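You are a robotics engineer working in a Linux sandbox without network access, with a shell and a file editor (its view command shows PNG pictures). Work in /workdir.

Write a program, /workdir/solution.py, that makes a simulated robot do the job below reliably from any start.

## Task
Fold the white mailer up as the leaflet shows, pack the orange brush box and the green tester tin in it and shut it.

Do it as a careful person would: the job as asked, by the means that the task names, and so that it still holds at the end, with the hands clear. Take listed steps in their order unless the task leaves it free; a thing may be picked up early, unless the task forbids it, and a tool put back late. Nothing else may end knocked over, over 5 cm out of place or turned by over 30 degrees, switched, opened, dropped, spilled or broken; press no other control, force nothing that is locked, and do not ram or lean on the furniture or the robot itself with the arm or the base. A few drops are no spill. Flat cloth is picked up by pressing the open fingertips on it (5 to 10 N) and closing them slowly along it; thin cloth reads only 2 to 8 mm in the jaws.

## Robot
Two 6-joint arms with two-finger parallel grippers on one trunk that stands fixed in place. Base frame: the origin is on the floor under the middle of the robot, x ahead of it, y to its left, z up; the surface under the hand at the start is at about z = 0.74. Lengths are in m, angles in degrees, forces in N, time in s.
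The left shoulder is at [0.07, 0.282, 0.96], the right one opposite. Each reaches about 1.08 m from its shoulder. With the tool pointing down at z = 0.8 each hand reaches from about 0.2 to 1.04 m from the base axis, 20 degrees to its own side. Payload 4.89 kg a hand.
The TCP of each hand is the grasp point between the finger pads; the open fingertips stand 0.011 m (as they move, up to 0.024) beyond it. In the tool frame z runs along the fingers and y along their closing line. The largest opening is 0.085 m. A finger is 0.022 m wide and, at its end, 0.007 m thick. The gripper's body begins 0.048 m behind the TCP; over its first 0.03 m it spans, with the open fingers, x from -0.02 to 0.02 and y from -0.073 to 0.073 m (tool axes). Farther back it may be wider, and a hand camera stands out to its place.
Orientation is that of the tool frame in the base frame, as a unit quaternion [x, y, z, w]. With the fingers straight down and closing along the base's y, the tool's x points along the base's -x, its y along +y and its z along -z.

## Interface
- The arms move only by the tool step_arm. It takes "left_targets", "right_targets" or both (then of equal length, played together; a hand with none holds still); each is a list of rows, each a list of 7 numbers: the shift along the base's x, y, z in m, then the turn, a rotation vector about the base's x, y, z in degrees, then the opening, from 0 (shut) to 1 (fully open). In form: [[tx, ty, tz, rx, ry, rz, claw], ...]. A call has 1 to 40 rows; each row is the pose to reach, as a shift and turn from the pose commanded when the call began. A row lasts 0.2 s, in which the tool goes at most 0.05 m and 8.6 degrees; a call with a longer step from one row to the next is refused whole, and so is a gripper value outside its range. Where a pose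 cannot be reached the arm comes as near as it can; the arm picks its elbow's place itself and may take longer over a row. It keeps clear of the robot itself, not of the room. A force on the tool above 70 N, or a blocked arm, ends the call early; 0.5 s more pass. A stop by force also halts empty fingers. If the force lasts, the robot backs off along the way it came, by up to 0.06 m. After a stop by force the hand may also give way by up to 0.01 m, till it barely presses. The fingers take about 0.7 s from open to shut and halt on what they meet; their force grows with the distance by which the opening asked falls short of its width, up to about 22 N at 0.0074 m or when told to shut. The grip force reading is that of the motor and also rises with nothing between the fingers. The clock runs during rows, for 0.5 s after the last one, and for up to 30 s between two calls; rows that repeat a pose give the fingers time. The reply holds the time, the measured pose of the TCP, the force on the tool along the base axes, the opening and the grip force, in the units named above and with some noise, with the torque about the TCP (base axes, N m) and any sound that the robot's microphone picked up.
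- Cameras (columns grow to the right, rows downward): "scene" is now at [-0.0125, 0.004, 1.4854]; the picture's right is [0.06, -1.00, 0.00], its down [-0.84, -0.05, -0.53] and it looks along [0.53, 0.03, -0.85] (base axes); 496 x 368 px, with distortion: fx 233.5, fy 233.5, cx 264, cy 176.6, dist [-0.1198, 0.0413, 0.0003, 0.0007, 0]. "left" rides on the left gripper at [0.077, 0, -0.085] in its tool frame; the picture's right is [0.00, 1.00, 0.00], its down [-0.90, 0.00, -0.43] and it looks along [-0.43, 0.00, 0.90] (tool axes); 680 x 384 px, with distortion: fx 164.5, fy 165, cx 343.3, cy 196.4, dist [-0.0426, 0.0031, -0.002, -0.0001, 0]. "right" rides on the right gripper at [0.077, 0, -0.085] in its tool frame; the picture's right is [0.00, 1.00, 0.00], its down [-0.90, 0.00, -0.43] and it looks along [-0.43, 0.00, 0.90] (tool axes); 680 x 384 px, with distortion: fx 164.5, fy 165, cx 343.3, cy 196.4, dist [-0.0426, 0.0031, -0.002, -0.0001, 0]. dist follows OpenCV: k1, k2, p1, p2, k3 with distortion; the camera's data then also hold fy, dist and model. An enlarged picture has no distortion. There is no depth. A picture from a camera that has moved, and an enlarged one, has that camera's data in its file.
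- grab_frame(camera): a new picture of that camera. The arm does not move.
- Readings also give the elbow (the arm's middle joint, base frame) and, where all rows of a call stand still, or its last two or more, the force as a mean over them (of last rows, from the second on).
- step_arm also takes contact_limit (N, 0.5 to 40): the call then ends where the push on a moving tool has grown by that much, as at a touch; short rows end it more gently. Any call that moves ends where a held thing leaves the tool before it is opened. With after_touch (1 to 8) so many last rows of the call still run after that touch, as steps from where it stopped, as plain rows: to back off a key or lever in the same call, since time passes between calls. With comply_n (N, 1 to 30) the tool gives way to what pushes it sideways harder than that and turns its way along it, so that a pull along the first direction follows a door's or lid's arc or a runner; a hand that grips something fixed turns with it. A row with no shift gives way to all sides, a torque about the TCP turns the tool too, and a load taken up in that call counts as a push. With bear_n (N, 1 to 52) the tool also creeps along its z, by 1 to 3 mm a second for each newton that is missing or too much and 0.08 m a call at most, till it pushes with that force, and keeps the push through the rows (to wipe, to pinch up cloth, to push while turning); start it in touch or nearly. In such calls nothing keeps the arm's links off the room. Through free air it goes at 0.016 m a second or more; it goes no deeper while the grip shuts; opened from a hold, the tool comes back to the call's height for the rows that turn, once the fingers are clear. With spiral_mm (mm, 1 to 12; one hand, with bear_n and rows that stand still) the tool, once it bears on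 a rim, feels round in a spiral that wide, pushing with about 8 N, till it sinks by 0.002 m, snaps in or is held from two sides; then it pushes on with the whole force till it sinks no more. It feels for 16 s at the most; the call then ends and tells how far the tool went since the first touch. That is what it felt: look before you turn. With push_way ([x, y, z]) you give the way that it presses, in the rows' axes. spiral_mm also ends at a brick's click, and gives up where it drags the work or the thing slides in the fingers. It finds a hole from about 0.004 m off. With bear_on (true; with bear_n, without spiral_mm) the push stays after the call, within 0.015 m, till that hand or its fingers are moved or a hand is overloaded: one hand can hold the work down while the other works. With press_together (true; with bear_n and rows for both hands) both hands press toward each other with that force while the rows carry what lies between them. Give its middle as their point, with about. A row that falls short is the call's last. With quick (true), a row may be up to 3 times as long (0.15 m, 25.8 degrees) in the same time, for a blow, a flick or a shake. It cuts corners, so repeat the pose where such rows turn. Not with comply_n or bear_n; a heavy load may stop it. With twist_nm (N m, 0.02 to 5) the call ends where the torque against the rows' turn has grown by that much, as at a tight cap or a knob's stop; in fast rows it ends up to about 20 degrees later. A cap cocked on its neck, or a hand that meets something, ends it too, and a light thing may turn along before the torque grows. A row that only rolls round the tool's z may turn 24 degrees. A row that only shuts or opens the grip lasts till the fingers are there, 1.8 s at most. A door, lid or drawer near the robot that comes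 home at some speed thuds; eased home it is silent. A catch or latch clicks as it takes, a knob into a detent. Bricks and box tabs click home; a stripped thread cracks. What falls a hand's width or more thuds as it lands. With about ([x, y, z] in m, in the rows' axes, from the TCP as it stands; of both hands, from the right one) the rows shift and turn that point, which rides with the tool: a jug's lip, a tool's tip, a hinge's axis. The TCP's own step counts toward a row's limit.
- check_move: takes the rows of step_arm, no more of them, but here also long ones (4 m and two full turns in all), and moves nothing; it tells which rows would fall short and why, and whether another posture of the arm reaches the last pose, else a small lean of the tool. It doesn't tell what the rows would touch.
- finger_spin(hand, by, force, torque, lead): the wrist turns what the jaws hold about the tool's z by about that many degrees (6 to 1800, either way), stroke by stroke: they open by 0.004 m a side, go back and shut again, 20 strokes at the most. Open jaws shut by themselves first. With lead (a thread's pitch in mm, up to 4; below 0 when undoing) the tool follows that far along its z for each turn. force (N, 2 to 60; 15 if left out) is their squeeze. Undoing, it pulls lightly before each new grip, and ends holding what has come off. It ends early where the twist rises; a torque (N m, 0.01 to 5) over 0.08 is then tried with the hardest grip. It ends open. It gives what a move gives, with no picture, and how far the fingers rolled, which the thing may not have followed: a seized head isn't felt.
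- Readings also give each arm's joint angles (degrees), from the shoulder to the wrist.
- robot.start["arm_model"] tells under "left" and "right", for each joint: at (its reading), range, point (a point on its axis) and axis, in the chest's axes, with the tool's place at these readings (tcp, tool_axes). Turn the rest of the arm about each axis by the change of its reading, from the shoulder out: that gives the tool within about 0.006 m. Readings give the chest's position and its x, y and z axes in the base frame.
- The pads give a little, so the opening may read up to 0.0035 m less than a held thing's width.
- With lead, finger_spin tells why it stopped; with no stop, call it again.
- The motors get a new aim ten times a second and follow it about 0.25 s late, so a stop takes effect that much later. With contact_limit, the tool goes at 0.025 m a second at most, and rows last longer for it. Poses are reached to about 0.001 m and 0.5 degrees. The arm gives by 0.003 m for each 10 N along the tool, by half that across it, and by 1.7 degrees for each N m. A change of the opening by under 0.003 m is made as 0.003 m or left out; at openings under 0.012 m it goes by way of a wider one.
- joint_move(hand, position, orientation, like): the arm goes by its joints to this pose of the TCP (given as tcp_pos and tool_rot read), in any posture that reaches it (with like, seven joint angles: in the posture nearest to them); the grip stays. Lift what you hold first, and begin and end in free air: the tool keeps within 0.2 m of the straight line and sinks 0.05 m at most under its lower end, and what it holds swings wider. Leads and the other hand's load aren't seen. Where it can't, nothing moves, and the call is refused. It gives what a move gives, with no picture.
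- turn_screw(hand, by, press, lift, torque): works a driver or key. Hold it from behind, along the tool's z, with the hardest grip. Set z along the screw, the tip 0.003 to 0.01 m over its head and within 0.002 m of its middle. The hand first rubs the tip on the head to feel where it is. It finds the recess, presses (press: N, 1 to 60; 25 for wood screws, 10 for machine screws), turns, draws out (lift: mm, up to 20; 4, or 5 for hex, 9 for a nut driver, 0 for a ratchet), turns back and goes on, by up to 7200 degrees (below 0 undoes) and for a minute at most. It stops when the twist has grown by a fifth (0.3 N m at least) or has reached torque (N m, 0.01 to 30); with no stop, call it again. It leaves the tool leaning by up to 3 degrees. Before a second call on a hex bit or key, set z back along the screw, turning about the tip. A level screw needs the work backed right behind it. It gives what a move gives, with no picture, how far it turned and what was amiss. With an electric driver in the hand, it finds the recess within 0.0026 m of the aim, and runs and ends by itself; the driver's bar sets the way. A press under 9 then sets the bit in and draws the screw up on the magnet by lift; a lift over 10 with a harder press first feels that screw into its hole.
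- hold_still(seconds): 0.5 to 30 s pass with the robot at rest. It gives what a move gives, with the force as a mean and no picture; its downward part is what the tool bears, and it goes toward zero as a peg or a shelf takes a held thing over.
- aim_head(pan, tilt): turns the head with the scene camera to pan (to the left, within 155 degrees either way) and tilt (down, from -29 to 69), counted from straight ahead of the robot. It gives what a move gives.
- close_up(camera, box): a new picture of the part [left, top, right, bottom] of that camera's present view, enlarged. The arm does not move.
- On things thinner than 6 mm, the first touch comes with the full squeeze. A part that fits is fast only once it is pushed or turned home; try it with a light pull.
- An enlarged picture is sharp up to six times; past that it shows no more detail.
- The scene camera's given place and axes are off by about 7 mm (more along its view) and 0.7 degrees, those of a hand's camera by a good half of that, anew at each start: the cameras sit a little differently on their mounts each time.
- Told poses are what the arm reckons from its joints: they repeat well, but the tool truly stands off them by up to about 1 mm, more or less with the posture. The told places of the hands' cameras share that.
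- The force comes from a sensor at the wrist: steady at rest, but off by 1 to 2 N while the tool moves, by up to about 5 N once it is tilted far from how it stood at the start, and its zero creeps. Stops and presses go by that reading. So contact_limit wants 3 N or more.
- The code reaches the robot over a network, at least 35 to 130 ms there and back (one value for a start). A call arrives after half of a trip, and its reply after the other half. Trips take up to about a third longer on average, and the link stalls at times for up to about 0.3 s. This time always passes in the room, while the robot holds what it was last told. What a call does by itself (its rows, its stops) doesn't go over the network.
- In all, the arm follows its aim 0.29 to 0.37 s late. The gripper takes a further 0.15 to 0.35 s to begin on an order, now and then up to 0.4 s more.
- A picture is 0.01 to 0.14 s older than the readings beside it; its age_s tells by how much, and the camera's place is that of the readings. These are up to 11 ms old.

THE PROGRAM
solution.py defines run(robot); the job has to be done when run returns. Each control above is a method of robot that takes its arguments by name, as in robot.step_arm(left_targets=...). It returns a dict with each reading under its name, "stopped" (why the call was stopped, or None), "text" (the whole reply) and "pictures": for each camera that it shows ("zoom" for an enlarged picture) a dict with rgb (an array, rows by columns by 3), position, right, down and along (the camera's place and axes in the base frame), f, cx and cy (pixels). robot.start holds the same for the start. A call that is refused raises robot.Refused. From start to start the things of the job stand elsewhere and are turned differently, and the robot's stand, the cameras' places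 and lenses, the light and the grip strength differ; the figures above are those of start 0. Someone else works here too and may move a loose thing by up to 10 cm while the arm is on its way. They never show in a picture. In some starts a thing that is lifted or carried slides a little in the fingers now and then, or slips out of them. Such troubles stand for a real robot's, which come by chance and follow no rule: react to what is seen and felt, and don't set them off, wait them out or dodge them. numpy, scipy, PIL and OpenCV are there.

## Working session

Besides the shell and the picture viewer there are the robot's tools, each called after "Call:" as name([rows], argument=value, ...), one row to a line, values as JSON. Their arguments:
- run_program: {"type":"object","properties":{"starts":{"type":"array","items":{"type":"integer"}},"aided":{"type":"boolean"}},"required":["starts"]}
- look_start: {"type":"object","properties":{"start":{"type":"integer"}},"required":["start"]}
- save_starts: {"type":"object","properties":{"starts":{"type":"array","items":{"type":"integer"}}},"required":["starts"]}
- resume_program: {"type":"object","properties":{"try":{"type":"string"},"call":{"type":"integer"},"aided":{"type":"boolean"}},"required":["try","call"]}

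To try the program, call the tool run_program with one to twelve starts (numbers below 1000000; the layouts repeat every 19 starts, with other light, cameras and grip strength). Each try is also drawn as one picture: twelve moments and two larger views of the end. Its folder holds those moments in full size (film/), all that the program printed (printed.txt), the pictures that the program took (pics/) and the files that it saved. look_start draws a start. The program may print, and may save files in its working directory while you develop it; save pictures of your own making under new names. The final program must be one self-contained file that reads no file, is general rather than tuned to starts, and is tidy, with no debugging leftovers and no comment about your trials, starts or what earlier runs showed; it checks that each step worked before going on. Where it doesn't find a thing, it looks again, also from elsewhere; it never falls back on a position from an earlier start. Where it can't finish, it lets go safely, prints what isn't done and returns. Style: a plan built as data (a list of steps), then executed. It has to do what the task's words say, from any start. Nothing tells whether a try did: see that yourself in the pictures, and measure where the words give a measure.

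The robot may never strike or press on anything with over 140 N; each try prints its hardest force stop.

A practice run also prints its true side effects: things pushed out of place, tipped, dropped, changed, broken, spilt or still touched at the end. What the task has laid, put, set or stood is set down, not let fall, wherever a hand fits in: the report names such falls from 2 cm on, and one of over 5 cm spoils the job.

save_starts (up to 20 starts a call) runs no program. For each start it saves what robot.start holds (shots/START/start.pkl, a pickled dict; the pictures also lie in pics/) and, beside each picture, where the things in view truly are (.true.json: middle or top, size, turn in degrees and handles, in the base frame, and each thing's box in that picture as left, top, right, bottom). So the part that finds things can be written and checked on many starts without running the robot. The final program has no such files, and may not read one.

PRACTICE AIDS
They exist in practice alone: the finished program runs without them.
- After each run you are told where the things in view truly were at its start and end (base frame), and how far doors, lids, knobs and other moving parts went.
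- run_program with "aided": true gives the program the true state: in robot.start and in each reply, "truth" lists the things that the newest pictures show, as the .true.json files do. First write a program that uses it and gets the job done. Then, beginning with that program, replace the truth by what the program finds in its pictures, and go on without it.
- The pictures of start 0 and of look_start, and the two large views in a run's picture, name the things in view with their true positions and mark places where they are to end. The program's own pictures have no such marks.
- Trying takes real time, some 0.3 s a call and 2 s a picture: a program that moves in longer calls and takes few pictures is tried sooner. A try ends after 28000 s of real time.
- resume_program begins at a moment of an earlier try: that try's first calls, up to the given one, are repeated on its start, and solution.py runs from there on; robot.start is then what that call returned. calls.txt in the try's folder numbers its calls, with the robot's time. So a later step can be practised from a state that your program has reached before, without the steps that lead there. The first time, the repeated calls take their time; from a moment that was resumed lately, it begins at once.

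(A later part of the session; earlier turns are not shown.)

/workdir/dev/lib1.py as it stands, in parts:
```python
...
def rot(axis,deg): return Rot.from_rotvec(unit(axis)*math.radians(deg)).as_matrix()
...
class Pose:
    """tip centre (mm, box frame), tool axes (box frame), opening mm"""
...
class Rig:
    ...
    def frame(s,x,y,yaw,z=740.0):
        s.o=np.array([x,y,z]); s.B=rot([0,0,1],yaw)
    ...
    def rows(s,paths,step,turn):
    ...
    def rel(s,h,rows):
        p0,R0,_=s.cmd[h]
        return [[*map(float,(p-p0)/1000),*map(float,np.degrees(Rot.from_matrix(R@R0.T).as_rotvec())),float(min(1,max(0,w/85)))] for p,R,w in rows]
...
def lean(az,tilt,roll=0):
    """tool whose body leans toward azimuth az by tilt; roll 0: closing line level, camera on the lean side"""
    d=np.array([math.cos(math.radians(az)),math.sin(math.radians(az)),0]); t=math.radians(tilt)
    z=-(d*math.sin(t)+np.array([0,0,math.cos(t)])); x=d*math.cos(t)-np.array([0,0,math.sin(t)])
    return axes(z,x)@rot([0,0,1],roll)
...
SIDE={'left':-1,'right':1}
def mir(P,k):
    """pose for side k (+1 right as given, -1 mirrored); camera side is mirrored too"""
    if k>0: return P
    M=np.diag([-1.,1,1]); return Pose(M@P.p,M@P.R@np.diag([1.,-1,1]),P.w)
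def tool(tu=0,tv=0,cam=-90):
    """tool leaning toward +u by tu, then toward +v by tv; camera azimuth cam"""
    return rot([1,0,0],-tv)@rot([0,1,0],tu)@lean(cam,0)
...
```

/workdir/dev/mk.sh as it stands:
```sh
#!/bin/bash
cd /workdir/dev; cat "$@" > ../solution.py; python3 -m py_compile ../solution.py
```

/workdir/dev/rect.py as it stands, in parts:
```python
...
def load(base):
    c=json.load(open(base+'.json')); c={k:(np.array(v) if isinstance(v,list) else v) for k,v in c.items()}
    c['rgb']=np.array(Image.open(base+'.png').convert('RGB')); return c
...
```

View /workdir/pics/m.png

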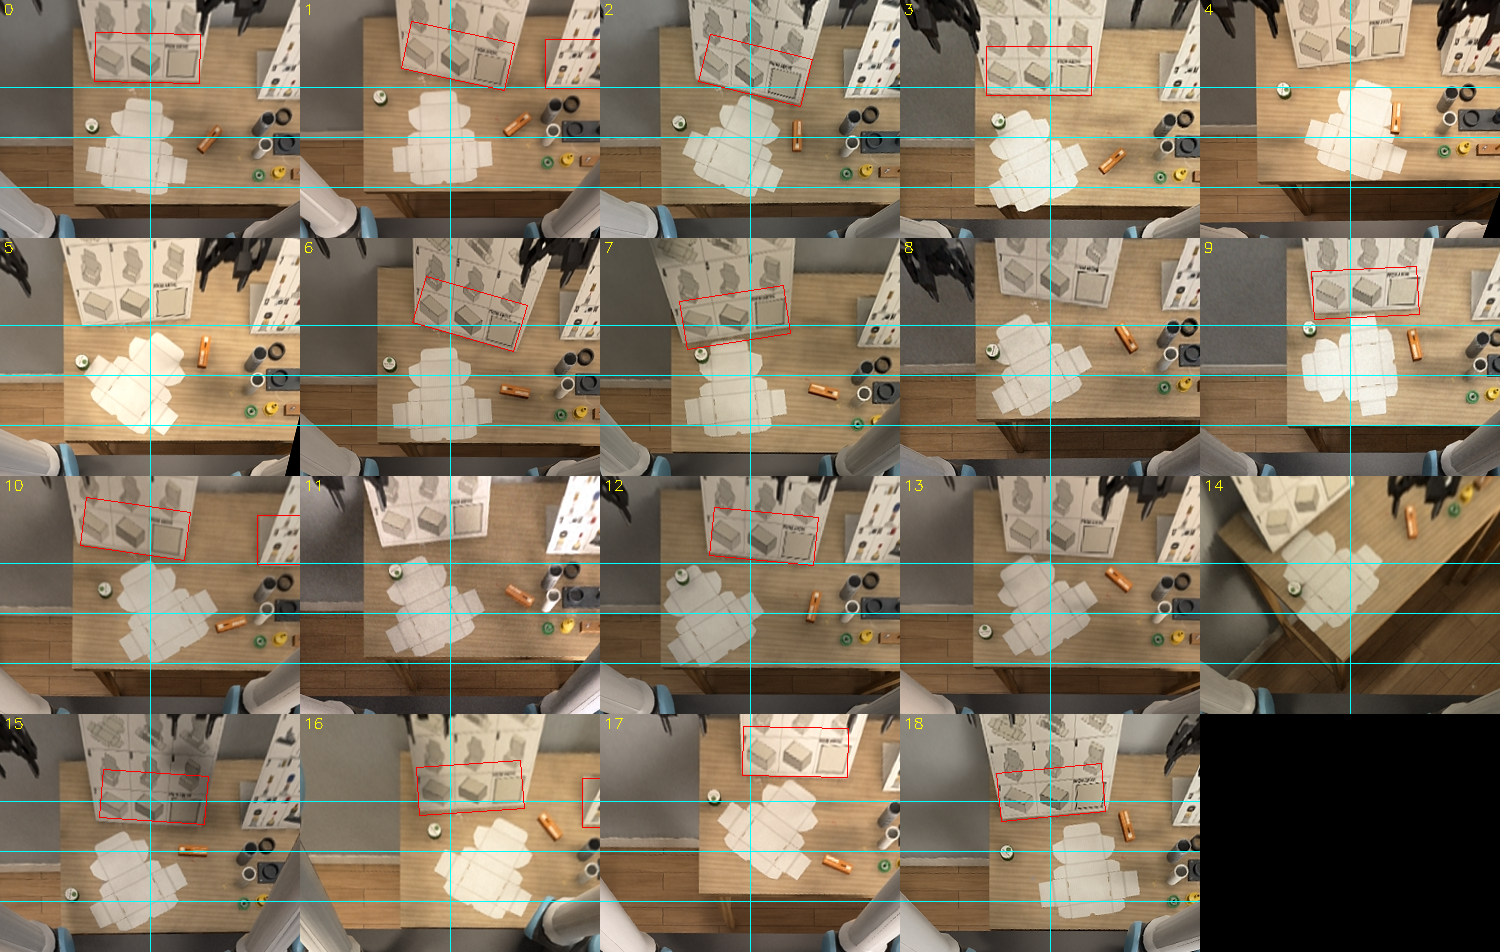

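```bash
cd /workdir/dev; python3 - <<'EOF'
import json,glob
for s in range(19):
    T={}
    for c in ('scene','left','right'):
        for t in json.load(open(f'/workdir/shots/{s}/pics/000_{c}.true.json'))['things']: T[t['name']]=t
    f=lambda n:'(%d,%d,%d)'%(T[n]['centre'][0]*1000,T[n]['centre'][1]*1000,T[n]['yaw']) if n in T else '-'
    oth=[(n,int(t['centre'][0]*1000),int(t['centre'][1]*1000)) for n,t in T.items() if 'mailer' not in n and 'centre' in t and abs(t['centre'][1])<0.47 and 'brush box' not in n and 'tester' not in n]
    print(s,'M',f('white mailer'),'B',f('orange brush box'),'T',f('green tester tin'),'L',f('mailer leaflet'),' '.join('%s(%d,%d)'%(n.split()[-1],x,y) for n,x,y in oth))
EOF
```

```text
0 M (388,47,-97) B (485,-240,-40) T (537,221,90) L (818,9,-91) cup(525,-435)
1 M (422,33,-86) B (543,-263,-52) T (650,277,-140) L (825,-32,-102) cup(575,-385) liner(485,-380)
2 M (399,64,-114) B (494,-190,178) T (547,270,129) L (768,-21,-104) cup(525,-385) liner(435,-380)
3 M (350,46,-64) B (407,-245,-48) T (557,202,153) L (766,43,-90) cup(525,-435) liner(435,-430)
4 M (468,-37,-108) B (573,-195,175) T (681,238,174) L - liner(535,-380) strainer(445,-385) cup(625,-385)
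5 M (412,83,-127) B (573,-201,-8) T (535,271,158) L - cup(525,-385) liner(435,-380)
6 M (351,38,-86) B (438,-250,80) T (539,246,-96) L (747,-80,-106) cup(525,-435) liner(435,-430)
7 M (361,45,-83) B (420,-300,-105) T (554,176,-74) L (732,59,-81) cup(475,-435) liner(385,-430)
8 M (486,39,-63) B (637,-291,-149) T (591,227,-11) L - cup(625,-435) liner(535,-430)
9 M (524,-75,7) B (597,-255,13) T (658,156,120) L (830,-62,-87) 
10 M (457,-77,-59) B (461,-319,108) T (585,169,-2) L (838,58,-98) cup(575,-435) liner(485,-430)
11 M (477,63,-64) B (573,-271,-122) T (663,217,125) L - cup(625,-385) liner(535,-380)
12 M (436,130,-57) B (520,-254,-14) T (631,260,-58) L (808,-57,-96) 
13 M (478,-6,-56) B (630,-277,50) T (417,246,-82) L - 
14 M (595,35,-44) B (851,-245,8) T (581,211,63) L - 
15 M (334,35,-64) B (507,-184,86) T (336,300,174) L (717,-16,-94) cup(475,-385)
16 M (363,-134,-117) B (584,-397,39) T (561,61,-142) L (754,-81,-86) 
17 M (545,-60,-126) B (449,-348,-113) T (708,138,84) L (898,-181,-91) 
18 M (346,-151,-82) B (591,-297,-165) T (483,176,-132) L (736,-5,-85) 
```

```bash
cd /workdir/dev; cat > e.py <<'EOF'
import pickle
def run(robot):
    g=Rig(robot); g.frame(0,0,-90); out=[]
    print(robot.start['arm_model']['left'])
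    O={'vert':tool(0,0,-90),'vert0':tool(0,0,0),'vertback':tool(0,0,90),'grip15':tool(15,0,0),'grip25':tool(25,0,0),'lid45':tool(45,0,0),'ear40':tool(40,0,-90),'w50':tool(50,0,-90),'fwd20':tool(0,-20,-90),'wedge':lean(0,65,180),'back35':lean(60,35),'wing':rot([0,0,1],-45)@tool(57,0,-90)}
    for h in ('right','left'):
        k=SIDE[h]
        for n,R in O.items():
            for u in (-150,-50,50,150,250):
                z=100 if n in('lid45','wing') else 10
                path=[mir(Pose([u,600,150],R),k)]+[mir(Pose([u,v,z],R),k) for v in range(560,175,-10)]
                r=g.rows({h:path},1e9,1e9)
                try: t=robot.check_move(**{h+'_targets':g.rel(h,r[h])})
                except robot.Refused as e: t={'text':'REFUSED '+str(e)}
                out.append((h,n,u,z,[(p,R_) for p,R_,w in r[h]],{a:b for a,b in t.items() if a not in('pictures','truth')}))
    pickle.dump(out,open('survey.pkl','wb')); print(out[1][-1])
EOF
./mk.sh lib1.py e.py
```

```text
(no output)
```

Call:
run_program(starts=[1], aided=true)

```text
start 1: the program ran to its end; ended at 11 s after 120 calls; force stops 0; side effects: none; picture: runs/043_start1/film.png
truly, at the start (base frame, m): white mailer middle [0.422, 0.033, 0.741], turned -86.0 degrees; orange brush box middle [0.543, -0.263, 0.748], turned -52.0 degrees; white mailer inside top [0.426, 0.033, 0.742], turned -86.0 degrees; green tester tin middle [0.65, 0.277, 0.748], turned -140.0 degrees; grey outer cup middle [0.575, -0.385, 0.772], turned -90.0 degrees; mailer leaflet middle [0.825, -0.032, 0.873], turned -102.0 degrees; light switch rocker middle [0.986, 0.5, 1.193], turned to 7.0 degrees (shut -7.0, open 7.0); white cup liner middle [0.485, -0.38, 0.769], turned -90.0 degrees; white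 mailer right lid wing middle [0.59, -0.054, 0.741], turned to 0.0 degrees (shut 90.0, open 0.0); black cup collar middle [0.625, -0.48, 0.748], turned 90.0 degrees; white mailer right back ear middle [0.508, -0.069, 0.741], turned to 0.0 degrees (shut 90.0, open 0.0); white mailer right inner wall middle [0.433, -0.138, 0.741], turned to 0.0 degrees (shut 90.0, open 0.0); white mailer right wall top middle [0.431, -0.109, 0.741], turned to 0.0 degrees (shut 90.0, open 0.0); white mailer tuck flap middle [0.658, 0.048, 0.741], turned to -0.0 degrees (shut 90.0, open 0.0); spray gun leaflet middle [0.794, -0.59, 0.873], turned -90.0 degrees; white mailer right outer wall middle [0.429, -0.08, 0.741], turned to -0.0 degrees (shut 90.0, open 0.0)
truly, at the end (base frame, m): white mailer middle [0.422, 0.033, 0.741], turned -86.0 degrees; orange brush box middle [0.543, -0.263, 0.748], turned -52.0 degrees; white mailer inside top [0.426, 0.033, 0.742], turned -86.0 degrees; green tester tin middle [0.65, 0.277, 0.748], turned -140.0 degrees; grey outer cup middle [0.575, -0.385, 0.772], turned -90.0 degrees; mailer leaflet middle [0.825, -0.032, 0.873], turned -102.0 degrees; light switch rocker middle [0.986, 0.5, 1.193], turned to 7.0 degrees (shut -7.0, open 7.0); white cup liner middle [0.485, -0.38, 0.769], turned -90.0 degrees; white mailer right lid wing middle [0.59, -0.054, 0.741], turned to 0.0 degrees (shut 90.0, open 0.0); black cup collar middle [0.625, -0.48, 0.748], turned 90.0 degrees; white mailer right back ear middle [0.508, -0.069, 0.741], turned to 0.0 degrees (shut 90.0, open 0.0); white mailer right inner wall middle [0.433, -0.138, 0.741], turned to 0.0 degrees (shut 90.0, open 0.0); white mailer right wall top middle [0.431, -0.109, 0.741], turned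 to 0.0 degrees (shut 90.0, open 0.0); white mailer tuck flap middle [0.658, 0.048, 0.741], turned to -0.0 degrees (shut 90.0, open 0.0); spray gun leaflet middle [0.794, -0.59, 0.873], turned -90.0 degrees; white mailer right outer wall middle [0.429, -0.08, 0.741], turned to -0.0 degrees (shut 90.0, open 0.0)
truly, parts that move: light switch rocker turns from -7 (shut) to 7 (open) degrees: 7 at the start, 7 to 7 on the way, 7 at the end; white mailer right lid wing turns from 90 (shut) to 0 (open) degrees: 0 at the start, 0 to 0 on the way, 0 at the end; white mailer right back ear turns from 90 (shut) to 0 (open) degrees: 0 at the start, 0 to 0 on the way, 0 at the end; white mailer right inner wall turns from 90 (shut) to 0 (open) degrees: 0 at the start, 0 to 0 on the way, 0 at the end; white mailer right wall top turns from 90 (shut) to 0 (open) degrees: 0 at the start, 0 to 0 on the way, 0 at the end; white mailer tuck flap turns from 90 (shut) to 0 (open) degrees: -0 at the start, -0 to -0 on the way, -0 at the end; white mailer right outer wall turns from 90 (shut) to 0 (open) degrees: -0 at the start, -0 to -0 on the way, -0 at the end
{'at': [-10.52, 18.5, 0.0, 80.38, 98.86, 90.0, -10.51], 'range': [[-170.0, 170.0], [-95.0, 112.0], [0.0, 0.0], [2.0, 164.0], [-66.0, 273.0], [-170.0, 170.0], [-175.0, 175.0]], 'point': [[0.06, 0.42, 0.0], [0.0852, 0.2843, 0.0], [0.0852, 0.2843, 0.0], [0.1939, 0.4377, 0.403], [0.5747, 0.5084, 0.3426], [0.5978, 0.3836, 0.3426], [0.6961, 0.4018, 0.2425]], 'axis': [[0.0, 0.0, -1.0], [-0.1825, 0.9832, 0.0], [0.0, 0.0, 0.0], [-0.1825, 0.9832, 0.0], [0.1825, -0.9832, 0.0], [0.9832, 0.1825, -0.0002], [0.0002, 0.0, 1.0]], 'slides': [False, False, False, False, False, False, False], 'tcp': [0.6961, 0.4018, 0.1005], 'tool_axes': [[-1.0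, -0.0002, 0.0002], [-0.0002, 1.0, 0.0], [-0.0002, 0.0, -1.0]]}
{'stopped': None, 'text': 'every row is in reach', 'every row is in reach': ''}
```

```bash
cd /workdir/dev; ls; wc -l *.py; cat lib1.py
```

```text
arm.py
blank.npy
calls.sh
coll.py
e.py
e1.py
e2.py
e3.py
e4.py
e5.py
e6.py
e7.py
e8.py
e9.py
hand.py
lib0.py
lib1.py
mk.sh
model.py
mont.py
rect.py
st1.py
st2.py
st3.py
st4.py
st5.py
t1.py
top.py
   44 arm.py
   41 coll.py
   16 e.py
   18 e1.py
   30 e2.py
   25 e3.py
   28 e4.py
   17 e5.py
   16 e6.py
   19 e7.py
    6 e8.py
    3 e9.py
   14 hand.py
  228 lib0.py
  188 lib1.py
   24 model.py
   21 mont.py
   20 rect.py
   57 st1.py
   63 st2.py
   28 st3.py
   26 st4.py
   45 st5.py
    7 t1.py
   19 top.py
 1003 total
import math, time
import numpy as np
import cv2
from scipy.spatial.transform import Rotation as Rot, Slerp
np.set_printoptions(precision=1, suppress=True, linewidth=200)
MM=0.001
def unit(v):
    v=np.asarray(v,float); return v/np.linalg.norm(v)
def rot(axis,deg): return Rot.from_rotvec(unit(axis)*math.radians(deg)).as_matrix()
def axes(z,x):
    z=unit(z); x=np.asarray(x,float); x=unit(x-z*(x@z)); return np.column_stack([x,np.cross(z,x),z])
def reach(w):
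    """fingertip beyond TCP in mm for opening w mm"""
    return 11+math.sqrt(57.5**2-(w/2-5.7)**2)-44.0
class Pose:
    """tip centre (mm, box frame), tool axes (box frame), opening mm"""
    def __init__(s,p,R,w=0.0): s.p=np.array(p,float); s.R=np.array(R,float); s.w=float(w)
    def by(s,d=(0,0,0),w=None): return Pose(s.p+np.array(d,float),s.R,s.w if w is None else w)
    def back(s,d): return s.by(-d*s.R[:,2])
    def turned(s,axis,deg,about=None):
        Q=rot(axis,deg); c=s.p if about is None else np.array(about,float)
        return Pose(c+Q@(s.p-c),Q@s.R,s.w)
class Rig:
    def __init__(s,robot):
        s.r=robot; s.last=robot.start; s.cmd={}; s.truth={}
        s.o=np.zeros(3); s.B=np.eye(3)
        s.note(robot.start)
        for h in ('left','right'): s.sync(h); 
        s.scene=(robot.start.get('pictures') or {}).get('scene')
        if s.scene is None or 'white mailer' not in s.truth: s.scene=s.note(robot.grab_frame(camera='scene'))['pictures']['scene']
    def note(s,r):
        if 'left_tcp_pos' in r: s.last=r
        for l in r.get('text','').split('\n'):
            if any(w in l for w in ('sound','heard','click','leant','out of reach','thud')): print('  !',l[:150])
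        for t in (r.get('truth') or []):
            if isinstance(t,dict): s.truth[t['name']]=dict(t,t=r.get('time'))
        return r
    def sync(s,h,w=None):
        r=s.last
        s.cmd[h]=(np.array(r[h+'_tcp_pos'])*1000,Rot.from_quat(r[h+'_tool_rot']).as_matrix(),min(85,r[h+'_opening']*1000) if w is None else w)
    def frame(s,x,y,yaw,z=740.0):
        s.o=np.array([x,y,z]); s.B=rot([0,0,1],yaw)
    def world(s,P):
        R=s.B@P.R; return (s.o+s.B@P.p-R[:,2]*reach(P.w),R,P.w)
    def local(s,c):
        p,R,w=c; return Pose(s.B.T@(p+R[:,2]*reach(w)-s.o),s.B.T@R,w)
    def at(s,h): return s.local(s.cmd[h])
    def meas(s,h):
        r=s.last
        return s.local((np.array(r[h+'_tcp_pos'])*1000,Rot.from_quat(r[h+'_tool_rot']).as_matrix(),r[h+'_opening']*1000))
    def force(s,h): return s.B.T@np.array(s.last[h+'_force'])
    def rows(s,paths,step,turn):
        n=max(len(p) for p in paths.values()); out={h:[] for h in paths}; cur={h:s.at(h) for h in paths}
        for i in range(n):
            nxt={h:paths[h][min(i,len(paths[h])-1)] for h in paths}
            k=1
            for h in paths:
                a,b=s.world(cur[h]),s.world(nxt[h])
                ang=math.degrees(Rot.from_matrix(b[1]@a[1].T).magnitude())
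                k=max(k,math.ceil(max(np.linalg.norm(b[0]-a[0]),np.linalg.norm(cur[h].p-nxt[h].p))/step-1e-6),math.ceil(ang/turn-1e-6))
            for h in paths:
                a,b=cur[h],nxt[h]; rv=Rot.from_matrix(b.R@a.R.T).as_rotvec()
                for j in range(1,k+1):
                    f=j/k
                    out[h].append(s.world(Pose(a.p+(b.p-a.p)*f,Rot.from_rotvec(rv*f).as_matrix()@a.R,a.w+(b.w-a.w)*f)))
            cur=nxt
        return out
    def rel(s,h,rows):
        p0,R0,_=s.cmd[h]
        return [[*map(float,(p-p0)/1000),*map(float,np.degrees(Rot.from_matrix(R@R0.T).as_rotvec())),float(min(1,max(0,w/85)))] for p,R,w in rows]
    def go(s,left=None,right=None,step=30,turn=8,**kw):
        paths={h:(p if isinstance(p,list) else [p]) for h,p in (('left',left),('right',right)) if p is not None}
        out=s.rows(paths,step,turn); n=len(next(iter(out.values()))); i=0
        for h in out:
            for p,R,w in out[h]:
                pts=np.array([[x,y,z] for x in (57,99) for y in (-22,22) for z in (-105,-65)]+[[x,y,-65] for x in (-20,20) for y in (-70,70)])
                assert (p+pts@R.T)[:,2].min()>745,'table'
        while i<n:
            m=min(40,n-i)
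            for h in out:
                while max(np.linalg.norm(r[3:6]) for r in s.rel(h,out[h][i:i+m]))>150: m-=1
            r=s.note(s.r.step_arm(**{h+'_targets':s.rel(h,out[h][i:i+m]) for h in out},**kw))
            for h in out: s.cmd[h]=out[h][i+m-1]
            if r['stopped'] or 'bear_n' in kw:
                for h in out: s.sync(h,s.cmd[h][2])
                if r['stopped']:
                    if 'as much as was asked' not in r['stopped'] and 'held thing' not in r['stopped']: print('  STOPPED:',r['stopped'][:110])
                    return r
            else:
                for h in out:
                    e=np.linalg.norm(np.array(r[h+'_tcp_pos'])*1000-s.cmd[h][0])
                    if e>5: print('  OFF',h,round(e,1)); s.sync(h,s.cmd[h][2])
            i+=m
        return r
    def check(s,left=None,right=None):
        paths={h:(p if isinstance(p,list) else [p]) for h,p in (('left',left),('right',right)) if p is not None}
        out=s.rows(paths,1e9,90)
        return s.r.check_move(**{h+'_targets':s.rel(h,out[h]) for h in out})['text']
    def project(s,cam,p):
        q=(s.o+np.asarray(p,float)@s.B.T)/1000-cam['position']
        x,y,z=q@cam['right'],q@cam['down'],q@cam['along']; x=x/z; y=y/z
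        if cam.get('dist') is not None:
            k1,k2,p1,p2,k3=cam['dist']; r2=x*x+y*y; f=1+k1*r2+k2*r2*r2+k3*r2**3
            x,y=x*f+2*p1*x*y+p2*(r2+2*x*x),y*f+p1*(r2+2*y*y)+2*p2*x*y
        return np.stack([cam['cx']+cam['f']*x,cam['cy']+cam.get('fy',cam['f'])*y],-1)
    def snap(s,c=(0,30,30),size=200,tag=''):
        cam=s.scene
        u,v=s.project(cam,c); d=np.linalg.norm((s.o+s.B@np.array(c,float))/1000-cam['position']); hw=size/1000/d*cam['f']
        r=s.note(s.r.close_up(camera='scene',box=[int(max(0,u-hw)),int(max(0,v-hw*.74)),int(min(496,u+hw)),int(min(368,v+hw*.74))]))
        s.report(tag,r); return r
    def grab(s,cam,tag=''):
        r=s.note(s.r.grab_frame(camera=cam)); s.report(tag,r); return r
    def report(s,tag,r):
        tr=r.get('truth') or []
        o=[]
        for t in tr:
            if t['name']=='white mailer':
                o.insert(0,'BOX %s yaw %.0f tilt %s'%(','.join('%.0f'%x for x in s.B.T@(np.array(t['centre'])*1000-s.o)),t['yaw'],t['tilt']))
            elif 'now' in t and abs(t['now'])>1.4 and 'mailer' in t['name']: o.append('%s %.0f'%(t['name'][13:].replace('right ','R').replace('left ','L').replace(' wall','').replace('lid wing','wing'),t['now']))
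        print('[%s]'%tag,'; '.join(o))
    def state(s,tag='',hands='lr'):
        f=lambda v:','.join('%.1f'%x for x in v)
        print(' ',tag,' | '.join('%s %s w%.0f F%s'%(h[0].upper(),f(s.meas(h).p),s.last[h+'_opening']*1000,f(s.force(h))) for h in ('left','right') if h[0] in hands))
    def true_frame(s,quiet=True):
        m=s.truth['white mailer']; A=[[0,0]]; Bp=[m['centre'][:2]]
        ref={'front wall':(0,-53.5),'back wall':(0,53.5),'left outer wall':(-85.8,0),'right outer wall':(85.8,0)}
        ang=lambda n:(lambda t:t['now'] if t and t['t']==m['t'] else None)(s.truth.get('white mailer '+n))
        for n,k in (('left',-1),('right',1)):
            for w,kk in (('front',-1),('back',1)):
                a=ang(w+' wall')
                if a is not None: ref['%s %s ear'%(n,w)]=(k*83.4,kk*(53.5+27.5*math.cos(math.radians(a))))
            a=ang(n+' outer wall')
            if a is not None: ref[n+' wall top']=(k*(85.8+54*math.cos(math.radians(a))),0)
        for n,p in ref.items():
            t=s.truth.get('white mailer '+n)
            if t and t['t']==m['t']: A.append(p); Bp.append(t['pivot'][:2])
        A=np.array(A,float); Bp=np.array(Bp)*1000; a=A-A.mean(0); b=Bp-Bp.mean(0)
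        yaw=m['yaw'] if len(A)<4 else math.degrees(math.atan2((a[:,0]*b[:,1]-a[:,1]*b[:,0]).sum(),(a*b).sum()))
        c=Bp.mean(0)-rot([0,0,1],yaw)[:2,:2]@A.mean(0)
        s.frame(c[0],c[1],yaw)
        if not quiet: print('frame',c,round(yaw,1))
def lean(az,tilt,roll=0):
    """tool whose body leans toward azimuth az by tilt; roll 0: closing line level, camera on the lean side"""
    d=np.array([math.cos(math.radians(az)),math.sin(math.radians(az)),0]); t=math.radians(tilt)
    z=-(d*math.sin(t)+np.array([0,0,math.cos(t)])); x=d*math.cos(t)-np.array([0,0,math.sin(t)])
    return axes(z,x)@rot([0,0,1],roll)
def low(P):
    """height of tip centre above lowest tip corner"""
    return abs(P.R[2,0])*11+abs(P.R[2,1])*(P.w/2+7)
def hold(g,h,u,v,R,w,F,via=70):
    H=Pose([u,v,0],R,w); H=H.by([0,0,1.7+low(H)])
    a=g.at(h)
    g.go(**{h:a.by([0,0,6])}); a=g.at(h)
    g.go(**{h:[a.by([0,0,max(0,via-a.p[2])]),H.by([0,0,via]),H.by([0,0,3])]})
    g.go(**{h:[g.at(h)]*8},bear_n=F,bear_on=True,push_way=[0,0,-1])
def edge_lift(g,h,e,n,L,N,A,step=3,via=50,R=None,bend=1.0,chunks=None):
    """e: edge point (u,v); n: outward normal azimuth; L lever"""
    d=np.array([math.cos(math.radians(n)),math.sin(math.radians(n)),0])
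    R=lean(n,0) if R is None else R
    P=Pose(np.array([e[0],e[1],0])+d*(11+3),R,0); a=g.at(h)
    g.go(**{h:[a.by([0,0,max(0,via-a.p[2])],0),P.by([0,0,via]),P.by([0,0,4])]})
    g.go(**{h:P.by([0,0,-4])},step=1,contact_limit=3)
    W=list(-g.B@d)
    g.go(**{h:[g.at(h).by([0,0,0.3])]*7},bear_n=4,push_way=W)
    if N>5: g.go(**{h:[g.at(h)]*7},bear_n=N,push_way=W)
    P=g.at(h)
    path=[P.by(-d*bend*(L-math.sqrt(L*L-z*z))+[0,0,z]) for z in np.arange(step,L*math.sin(math.radians(A))+step/2,step)]
    if chunks is None: g.go(**{h:path},bear_n=N,push_way=W); g.state('lifted',h[0]); return
    prev=P
    for a,b in zip(chunks[:-1],chunks[1:]):
        off=g.at(h).p-prev.p; off[2]=0
        g.go(**{h:[q.by(off) for q in path[a:b]]},bear_n=N,push_way=W); g.state('lifted',h[0]); prev=path[b-1]
        g.snap((e[0]/2,e[1]/2,0),200,'')

OTHER={'left':'right','right':'left'}
SIDE={'left':-1,'right':1}
def mir(P,k):
    """pose for side k (+1 right as given, -1 mirrored); camera side is mirrored too"""
    if k>0: return P
    M=np.diag([-1.,1,1]); return Pose(M@P.p,M@P.R@np.diag([1.,-1,1]),P.w)
def tool(tu=0,tv=0,cam=-90):
    """tool leaning toward +u by tu, then toward +v by tv; camera azimuth cam"""
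    return rot([1,0,0],-tv)@rot([0,1,0],tu)@lean(cam,0)
def clear(g,h,z=120):
    a=g.at(h)
    if a.p[2]<z:
        r=g.go(**{h:a.by([0,0,z-a.p[2]])})
        if r['stopped']: a=g.at(h); g.go(**{h:a.by([0,0,z-a.p[2]])})
```

```bash
cd /workdir/dev; cat st1.py st2.py st3.py
```

```text
def leave(g,h,d):
    """move by d; repeat if the call was cut short"""
    T=g.at(h).by(d)
    for _ in range(3):
        if not g.go(**{h:T})['stopped']: break
def press(g,h,u,v,R,w,F,via=70,z0=3):
    H=Pose([u,v,0],R,w); H=H.by([0,0,1.7+low(H)]); a=g.at(h)
    g.go(**{h:[a.by([0,0,max(0,via-a.p[2])]),H.by([0,0,max(via,a.p[2])]),H.by([0,0,25])]})
    g.go(**{h:H.by([0,0,z0])},step=8)
    g.go(**{h:[g.at(h)]*8},bear_n=F,bear_on=True,push_way=[0,0,-1])
def front_wall(g):
    press(g,'left',-5,28,lean(120,35),50,35)
    U=25
    edge_lift(g,'right',(U,-106.7),-90,53,11,30,step=2)
    P=g.at('right'); W=list(g.B@[0,1,0])
    g.go(right=[P.by([0,-14,0]),Pose([U,-124,12],P.R),Pose([U,-121,1.5],P.R)],step=8)
    g.go(right=[g.at('right')]*7,bear_n=4,push_way=W); P=g.at('right')
    g.go(right=[P.by([0,53*(math.cos(.2)-math.cos(t)),53*(math.sin(t)-math.sin(.2))]) for t in np.radians(np.arange(14,47,2.5))],bear_n=5,push_way=W)
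    P=g.at('right')
    g.go(right=[Pose([U,-60,28],P.R),Pose([U,-34,28],P.R),Pose([U,-27.5,24],P.R)],step=4); g.r.hold_still(seconds=10)
    g.snap((0,-30,0),150,'over')
    g.go(right=[Pose([U,-34,30],P.R),Pose([U,-85,45],P.R)],step=10)
    clear(g,'right'); leave(g,'left',[0,0,15])
    g.snap((0,-30,0),150,'rest'); g.true_frame()
def wall_grip(h,ang=90,u=35,w=0,tu=25):
    P=Pose([u,-53.5,22],tool(tu,0,0),w).turned([1,0,0],90-ang,[0,-53.5,0.8])
    return mir(P,SIDE[h])
def grip_front(g,h,ang=85):
    P=wall_grip(h,ang,w=30)
    clear(g,h,110); g.go(**{h:[P.by([0,0,90]),P]},step=20)
    g.go(**{h:[P.by(w=0)]*4}); g.state('grip',h[0])
def ungrip(g,h,z=90):
    g.go(**{h:[g.at(h).by(w=30)]*3}); leave(g,h,[0,0,z-g.at(h).p[2]])
WEDGE=lean(0,65,180)
def back_wall(g):
    V=225
    g.go(right=Pose([125,V,120],WEDGE))
    grip_front(g,'left'); P=g.at('left')
    Q=P.turned([0,1,0],-14,[-197,0,0])
    g.go(left=Q,step=4,turn=2)
    g.go(right=[Pose([140,V+10,40],WEDGE),Pose([130,V+10,12],WEDGE),Pose([45,V,12],WEDGE)],step=10); g.snap((0,60,0),250,'under')
    g.go(left=P,step=4,turn=2)
    ungrip(g,'left'); g.snap((0,60,0),250,'let go')
    press(g,'left',-20,-8,tool(0,-12,-90),70,20,via=90); g.snap((0,60,0),250,'pressed')
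    def at(a):
        t=math.radians(a); r=170; n=np.array([-math.sin(t),math.cos(t)]); off=abs(n[1])*10+abs(n[0])*7.5+max(0,n[1])*13
        return Pose([45,53.5+r*math.cos(t)-n[0]*off,r*math.sin(t)-n[1]*off],WEDGE)
    for A in ((15,30,45),(60,75,90,100)):
        g.go(right=[at(a) for a in A],step=8); g.state('a','r'); g.snap((0,60,60),250,'%d'%A[-1])
    g.go(right=[at(a) for a in (80,60,40,30)],step=15)
    leave(g,'left',[0,0,70]); g.snap((0,60,60),250,'rest'); g.true_frame()
    press(g,'left',-170,0,lean(180,30),60,25,via=90)
    for A in ((45,60,80,100,120,135),(145,),(150,)):
        g.go(right=[at(a) for a in A],step=8); g.state('a','r'); g.snap((0,0,60),250,'%d'%A[-1])
    g.r.hold_still(seconds=10)
    g.go(right=[at(a) for a in (135,120,100,80,65)],step=15); g.go(right=g.at('right').by([120,0,0]))
    leave(g,'left',[0,0,70]); g.snap((0,30,60),250,'rest'); g.true_frame()
def touch(R,w,C,n,finger=0,gap=0.8):
    """pose whose fingertip (finger -1/+1 along tool y, 0 both) rests on the face through C with outward normal n"""
    n=unit(n); ks=(-1,1) if finger==0 else (finger,)
    pts=np.array([[x,k*(w/2+y),-s] for k in ks for x,y,s in ((9,0,0),(-9,0,0),(9,7,0),(-9,7,0),(11,0,2),(-11,0,2),(11,7,2),(-11,7,2),(7.5,12.5,7),(-7.5,12.5,7))])@R.T
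    ref=R[:,1]*finger*w/2
    return Pose(np.array(C,float)-ref+n*(gap-(pts@n).min()+ref@n),R,w)
def ear_pose(th,f,z=11):
    t=math.radians(th); e=np.array([math.cos(t),-f*math.sin(t),0]); n=np.array([math.sin(t),f*math.cos(t),0])
    r=np.interp(th,[30,80],[38,34])
    return touch(tool(40,-np.interp(th,[60,147],[0,20]) if f>0 else 0,-90),0,np.array([83.4,f*54.3,z+(f>0)*np.interp(th,[60,147],[0,1.5])])+r*e,n)
def ears(g,h):
    k=SIDE[h]
    for f in (-1,1):
        P=lambda th:mir(ear_pose(th,f),k)
        out=P(-25).by([k*35,0,0])
        if f<0: clear(g,h,100); g.go(**{h:[out.by([0,0,100]),out.by([0,0,10])]})
        g.go(**{h:[out.by([0,0,5]),P(-25)]},step=20)
        g.go(**{h:[P(a) for a in [*range(0,136,15),150]]},step=6)
        g.r.hold_still(seconds=6); g.snap((k*60,0,30),130,'over')
        g.go(**{h:[P(a) for a in range(135,59,-15)]+[P(60).by([k*45,0,5])]},step=10)
    g.snap((k*60,0,30),130,'rest')
def move_box(g,h,x,y,yaw):
    P=g.at(h); g.go(**{h:P.by([0,0,2])}); old=(g.o.copy(),g.B.copy())
    g.frame(x,y,yaw); g.go(**{h:[P.by([0,0,2]),P]},step=10,turn=3)
def raise_pose(a,w=0):
    t=math.radians(a); e=np.array([math.cos(t),0,math.sin(t)]); n=np.array([e[2],0,-e[0]])
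    return touch(tool(50,-np.interp(a,[30,90],[0,10]),-90),w,np.array([85.8,-3,0.8])+92*e,n,INNER)
INNER=-1 if tool(0,0,-90)[0,1]>0 else 1
def roll_pose(ph):
    d=np.interp(ph,[90,150],[33,44])
    t=math.radians(ph); e=np.array([-math.sin(t),0,math.cos(t)]); n=np.array([e[2],0,-e[0]])
    C=np.array([85.8,-3,54.8])+4.8*np.array([-math.sin(t/2),0,math.cos(t/2)])+d*e
    tau=np.interp(ph,[0,30,90,125],[50,50,30,0]); R=tool(tau,-10,-90)
    A=touch(R,0,C,n,INNER).p
    w=(87.0-A[0])/math.cos(math.radians(tau)) if ph>=90 else 45
    return touch(R,w,C,n,INNER)
def side_wall(g,h,pivot):
    k=SIDE[h]; o=OTHER[h]; M=lambda P:mir(P,k); W=tool(50,0,-90)
    g.go(**{h:[g.at(h).by([0,0,30]),M(Pose([225,-3,40],W))]})
    P=g.at(o); g.go(**{o:P.turned([0,1,0],-k*math.degrees(36/(197+pivot)),[-k*pivot,0,0])},step=4,turn=2)
    g.go(**{h:[M(Pose([215,-3,8.5],W)),M(Pose([176,-3,8.5],W))]},step=10)
    g.go(**{o:P},step=4,turn=2); g.snap((k*90,0,30),150,'under')
    g.go(**{h:[M(raise_pose(a)) for a in (15,30,45,60)]+[M(raise_pose(75,45)),M(raise_pose(90,45))]},step=6); g.snap((k*60,0,50),130,'up')
    for A in ((15,30,45,60,75,90),(105,120,135),(150,160),(170,)):
        g.go(**{h:[M(roll_pose(a)) for a in A]},step=3,turn=3); g.state('',h[0]); g.snap((k*60,0,40),110,'%d'%A[-1])
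    Q=g.at(h); Q=Pose([k*83.4,Q.p[1],Q.p[2]],M(roll_pose(180)).R,0)
    r=g.go(**{h:[Q.by(w=8)]*3+[Q]*4}); g.state('pinch',h[0]); g.snap((k*60,0,40),110,'pinch')
    g.go(**{h:[Q.by(w=35)]*4}); g.snap((k*60,0,40),110,'open'); leave(g,h,[0,0,80]); g.go(**{h:g.at(h).by([k*70,0,0])}); g.snap((k*60,0,40),110,'free')
def lid_grip(h,a=90,w=0):
    return mir(Pose([55,53.5,130],tool(45,0,0),w).turned([1,0,0],a-90,[0,53.5,0.8]),SIDE[h])
def grip_lid(g,h,a=83):
    P=lid_grip(h,a,44); k=SIDE[h]
    g.go(**{h:[Pose([k*170,-40,150],P.R,44),P.back(110),P]},step=15)
    g.go(**{h:[P.by(w=0)]*5}); g.go(**{h:lid_grip(h,90)},step=4); g.state('lid',h[0])
def roll_over(g,h,first=0):
    k=SIDE[h]; M=lambda P:mir(P,k)
    for A in ((15,30,45,60,75,90),(100,110,120,135,150,160))[first:]:
        g.go(**{h:[M(roll_pose(a)) for a in A]},step=3,turn=3); g.state('',h[0]); g.snap((k*60,0,40),110,'%d'%A[-1])
    Q=M(roll_pose(180)); Q=Pose([k*83.4,Q.p[1],Q.p[2]],Q.R,0)
    r=g.go(**{h:[M(roll_pose(170)),Q.by(w=8)]+[Q]*5},step=2); g.state('pinch',h[0]); g.snap((k*60,0,40),110,'pinch')
    g.go(**{h:Q.by([0,0,3])},step=1); g.state('up',h[0]); g.snap((k*60,0,40),110,'up')
    g.go(**{h:Q.by([0,0,-3])},step=1); g.state('down',h[0]); g.snap((k*60,0,40),110,'down')
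    g.go(**{h:[Q]*2+[Q.by(w=35)]*4}); g.snap((k*60,0,40),110,'open'); leave(g,h,[0,0,90]); g.go(**{h:g.at(h).by([k*70,0,0])}); g.snap((k*60,0,40),110,'free')
def drop_lid(g,h):
    k=SIDE[h]; P=g.at(h).by(w=44)
    g.go(**{h:[P]*3}); T=P.back(90)
    for _ in range(3):
        if not g.go(**{h:T},step=15)['stopped']: break
    g.go(**{h:Pose([k*190,-20,160],P.R,44)})
def wedge_side(g,h,pivot):
    k=SIDE[h]; o=OTHER[h]; M=lambda P:mir(P,k); W=tool(50,0,-90)
    g.go(**{h:[M(Pose([225,-3,120],W)),M(Pose([225,-3,40],W))]})
    P=g.at(o); g.go(**{o:P.turned([0,1,0],-k*math.degrees(36/(197+pivot)),[-k*pivot,0,0])},step=4,turn=2); g.snap((k*90,0,30),150,'tilted')
    g.go(**{h:[M(Pose([215,-3,8.5],W)),M(Pose([176,-3,8.5],W))]},step=10)
    g.go(**{o:P},step=4,turn=2); g.snap((k*90,0,30),150,'under')
def raise_side(g,h):
    k=SIDE[h]; o=OTHER[h]; M=lambda P:mir(P,k)
    g.go(**{o:lid_grip(o,78)},step=4,turn=2)
    g.go(**{h:[M(raise_pose(a)) for a in (15,30,45,60)]+[M(raise_pose(75,45)),M(raise_pose(90,45))]},step=6); g.state(); g.snap((k*60,0,50),130,'up')
    g.go(**{o:lid_grip(o,90)},step=4,turn=2); g.state(); g.snap((k*60,0,50),130,'up')
    for A in ((15,30,45,60,75,90),(100,110,120,135,150,160)):
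        g.go(**{h:[M(roll_pose(a)) for a in A]},step=3,turn=3); g.state('',h[0]); g.snap((k*60,0,40),110,'%d'%A[-1])
    Q=M(roll_pose(180)); Q=Pose([k*83.4,Q.p[1],Q.p[2]],Q.R,0)
    r=g.go(**{h:[M(roll_pose(170)),Q.by(w=8)]+[Q]*5},step=2); g.state('pinch',h[0]); g.snap((k*60,0,40),110,'pinch')
    g.go(**{h:[Q]*2+[Q.by(w=35)]*4}); leave(g,h,[0,0,90]); g.go(**{h:g.at(h).by([k*70,0,0])}); g.snap((k*60,0,40),110,'free')
def seat(g,h,forces=(5,10,15,20,30)):
    k=SIDE[h]; P=mir(Pose([83,-5,58.5],tool(0,-12,-90),0),k)
    g.go(**{h:[P.by([k*60,-30,60]),P.by([0,0,20]),P.by([0,0,2])]},step=20)
    for F in forces:
        g.go(**{h:[g.at(h)]*8},bear_n=F,push_way=[0,0,-1]); g.state('press %d'%F,h[0]); g.snap((k*60,0,40),110,'')
    leave(g,h,[0,0,30]); g.go(**{h:P.by([k*120,-40,70])}); g.snap((k*60,0,40),110,'free')
```

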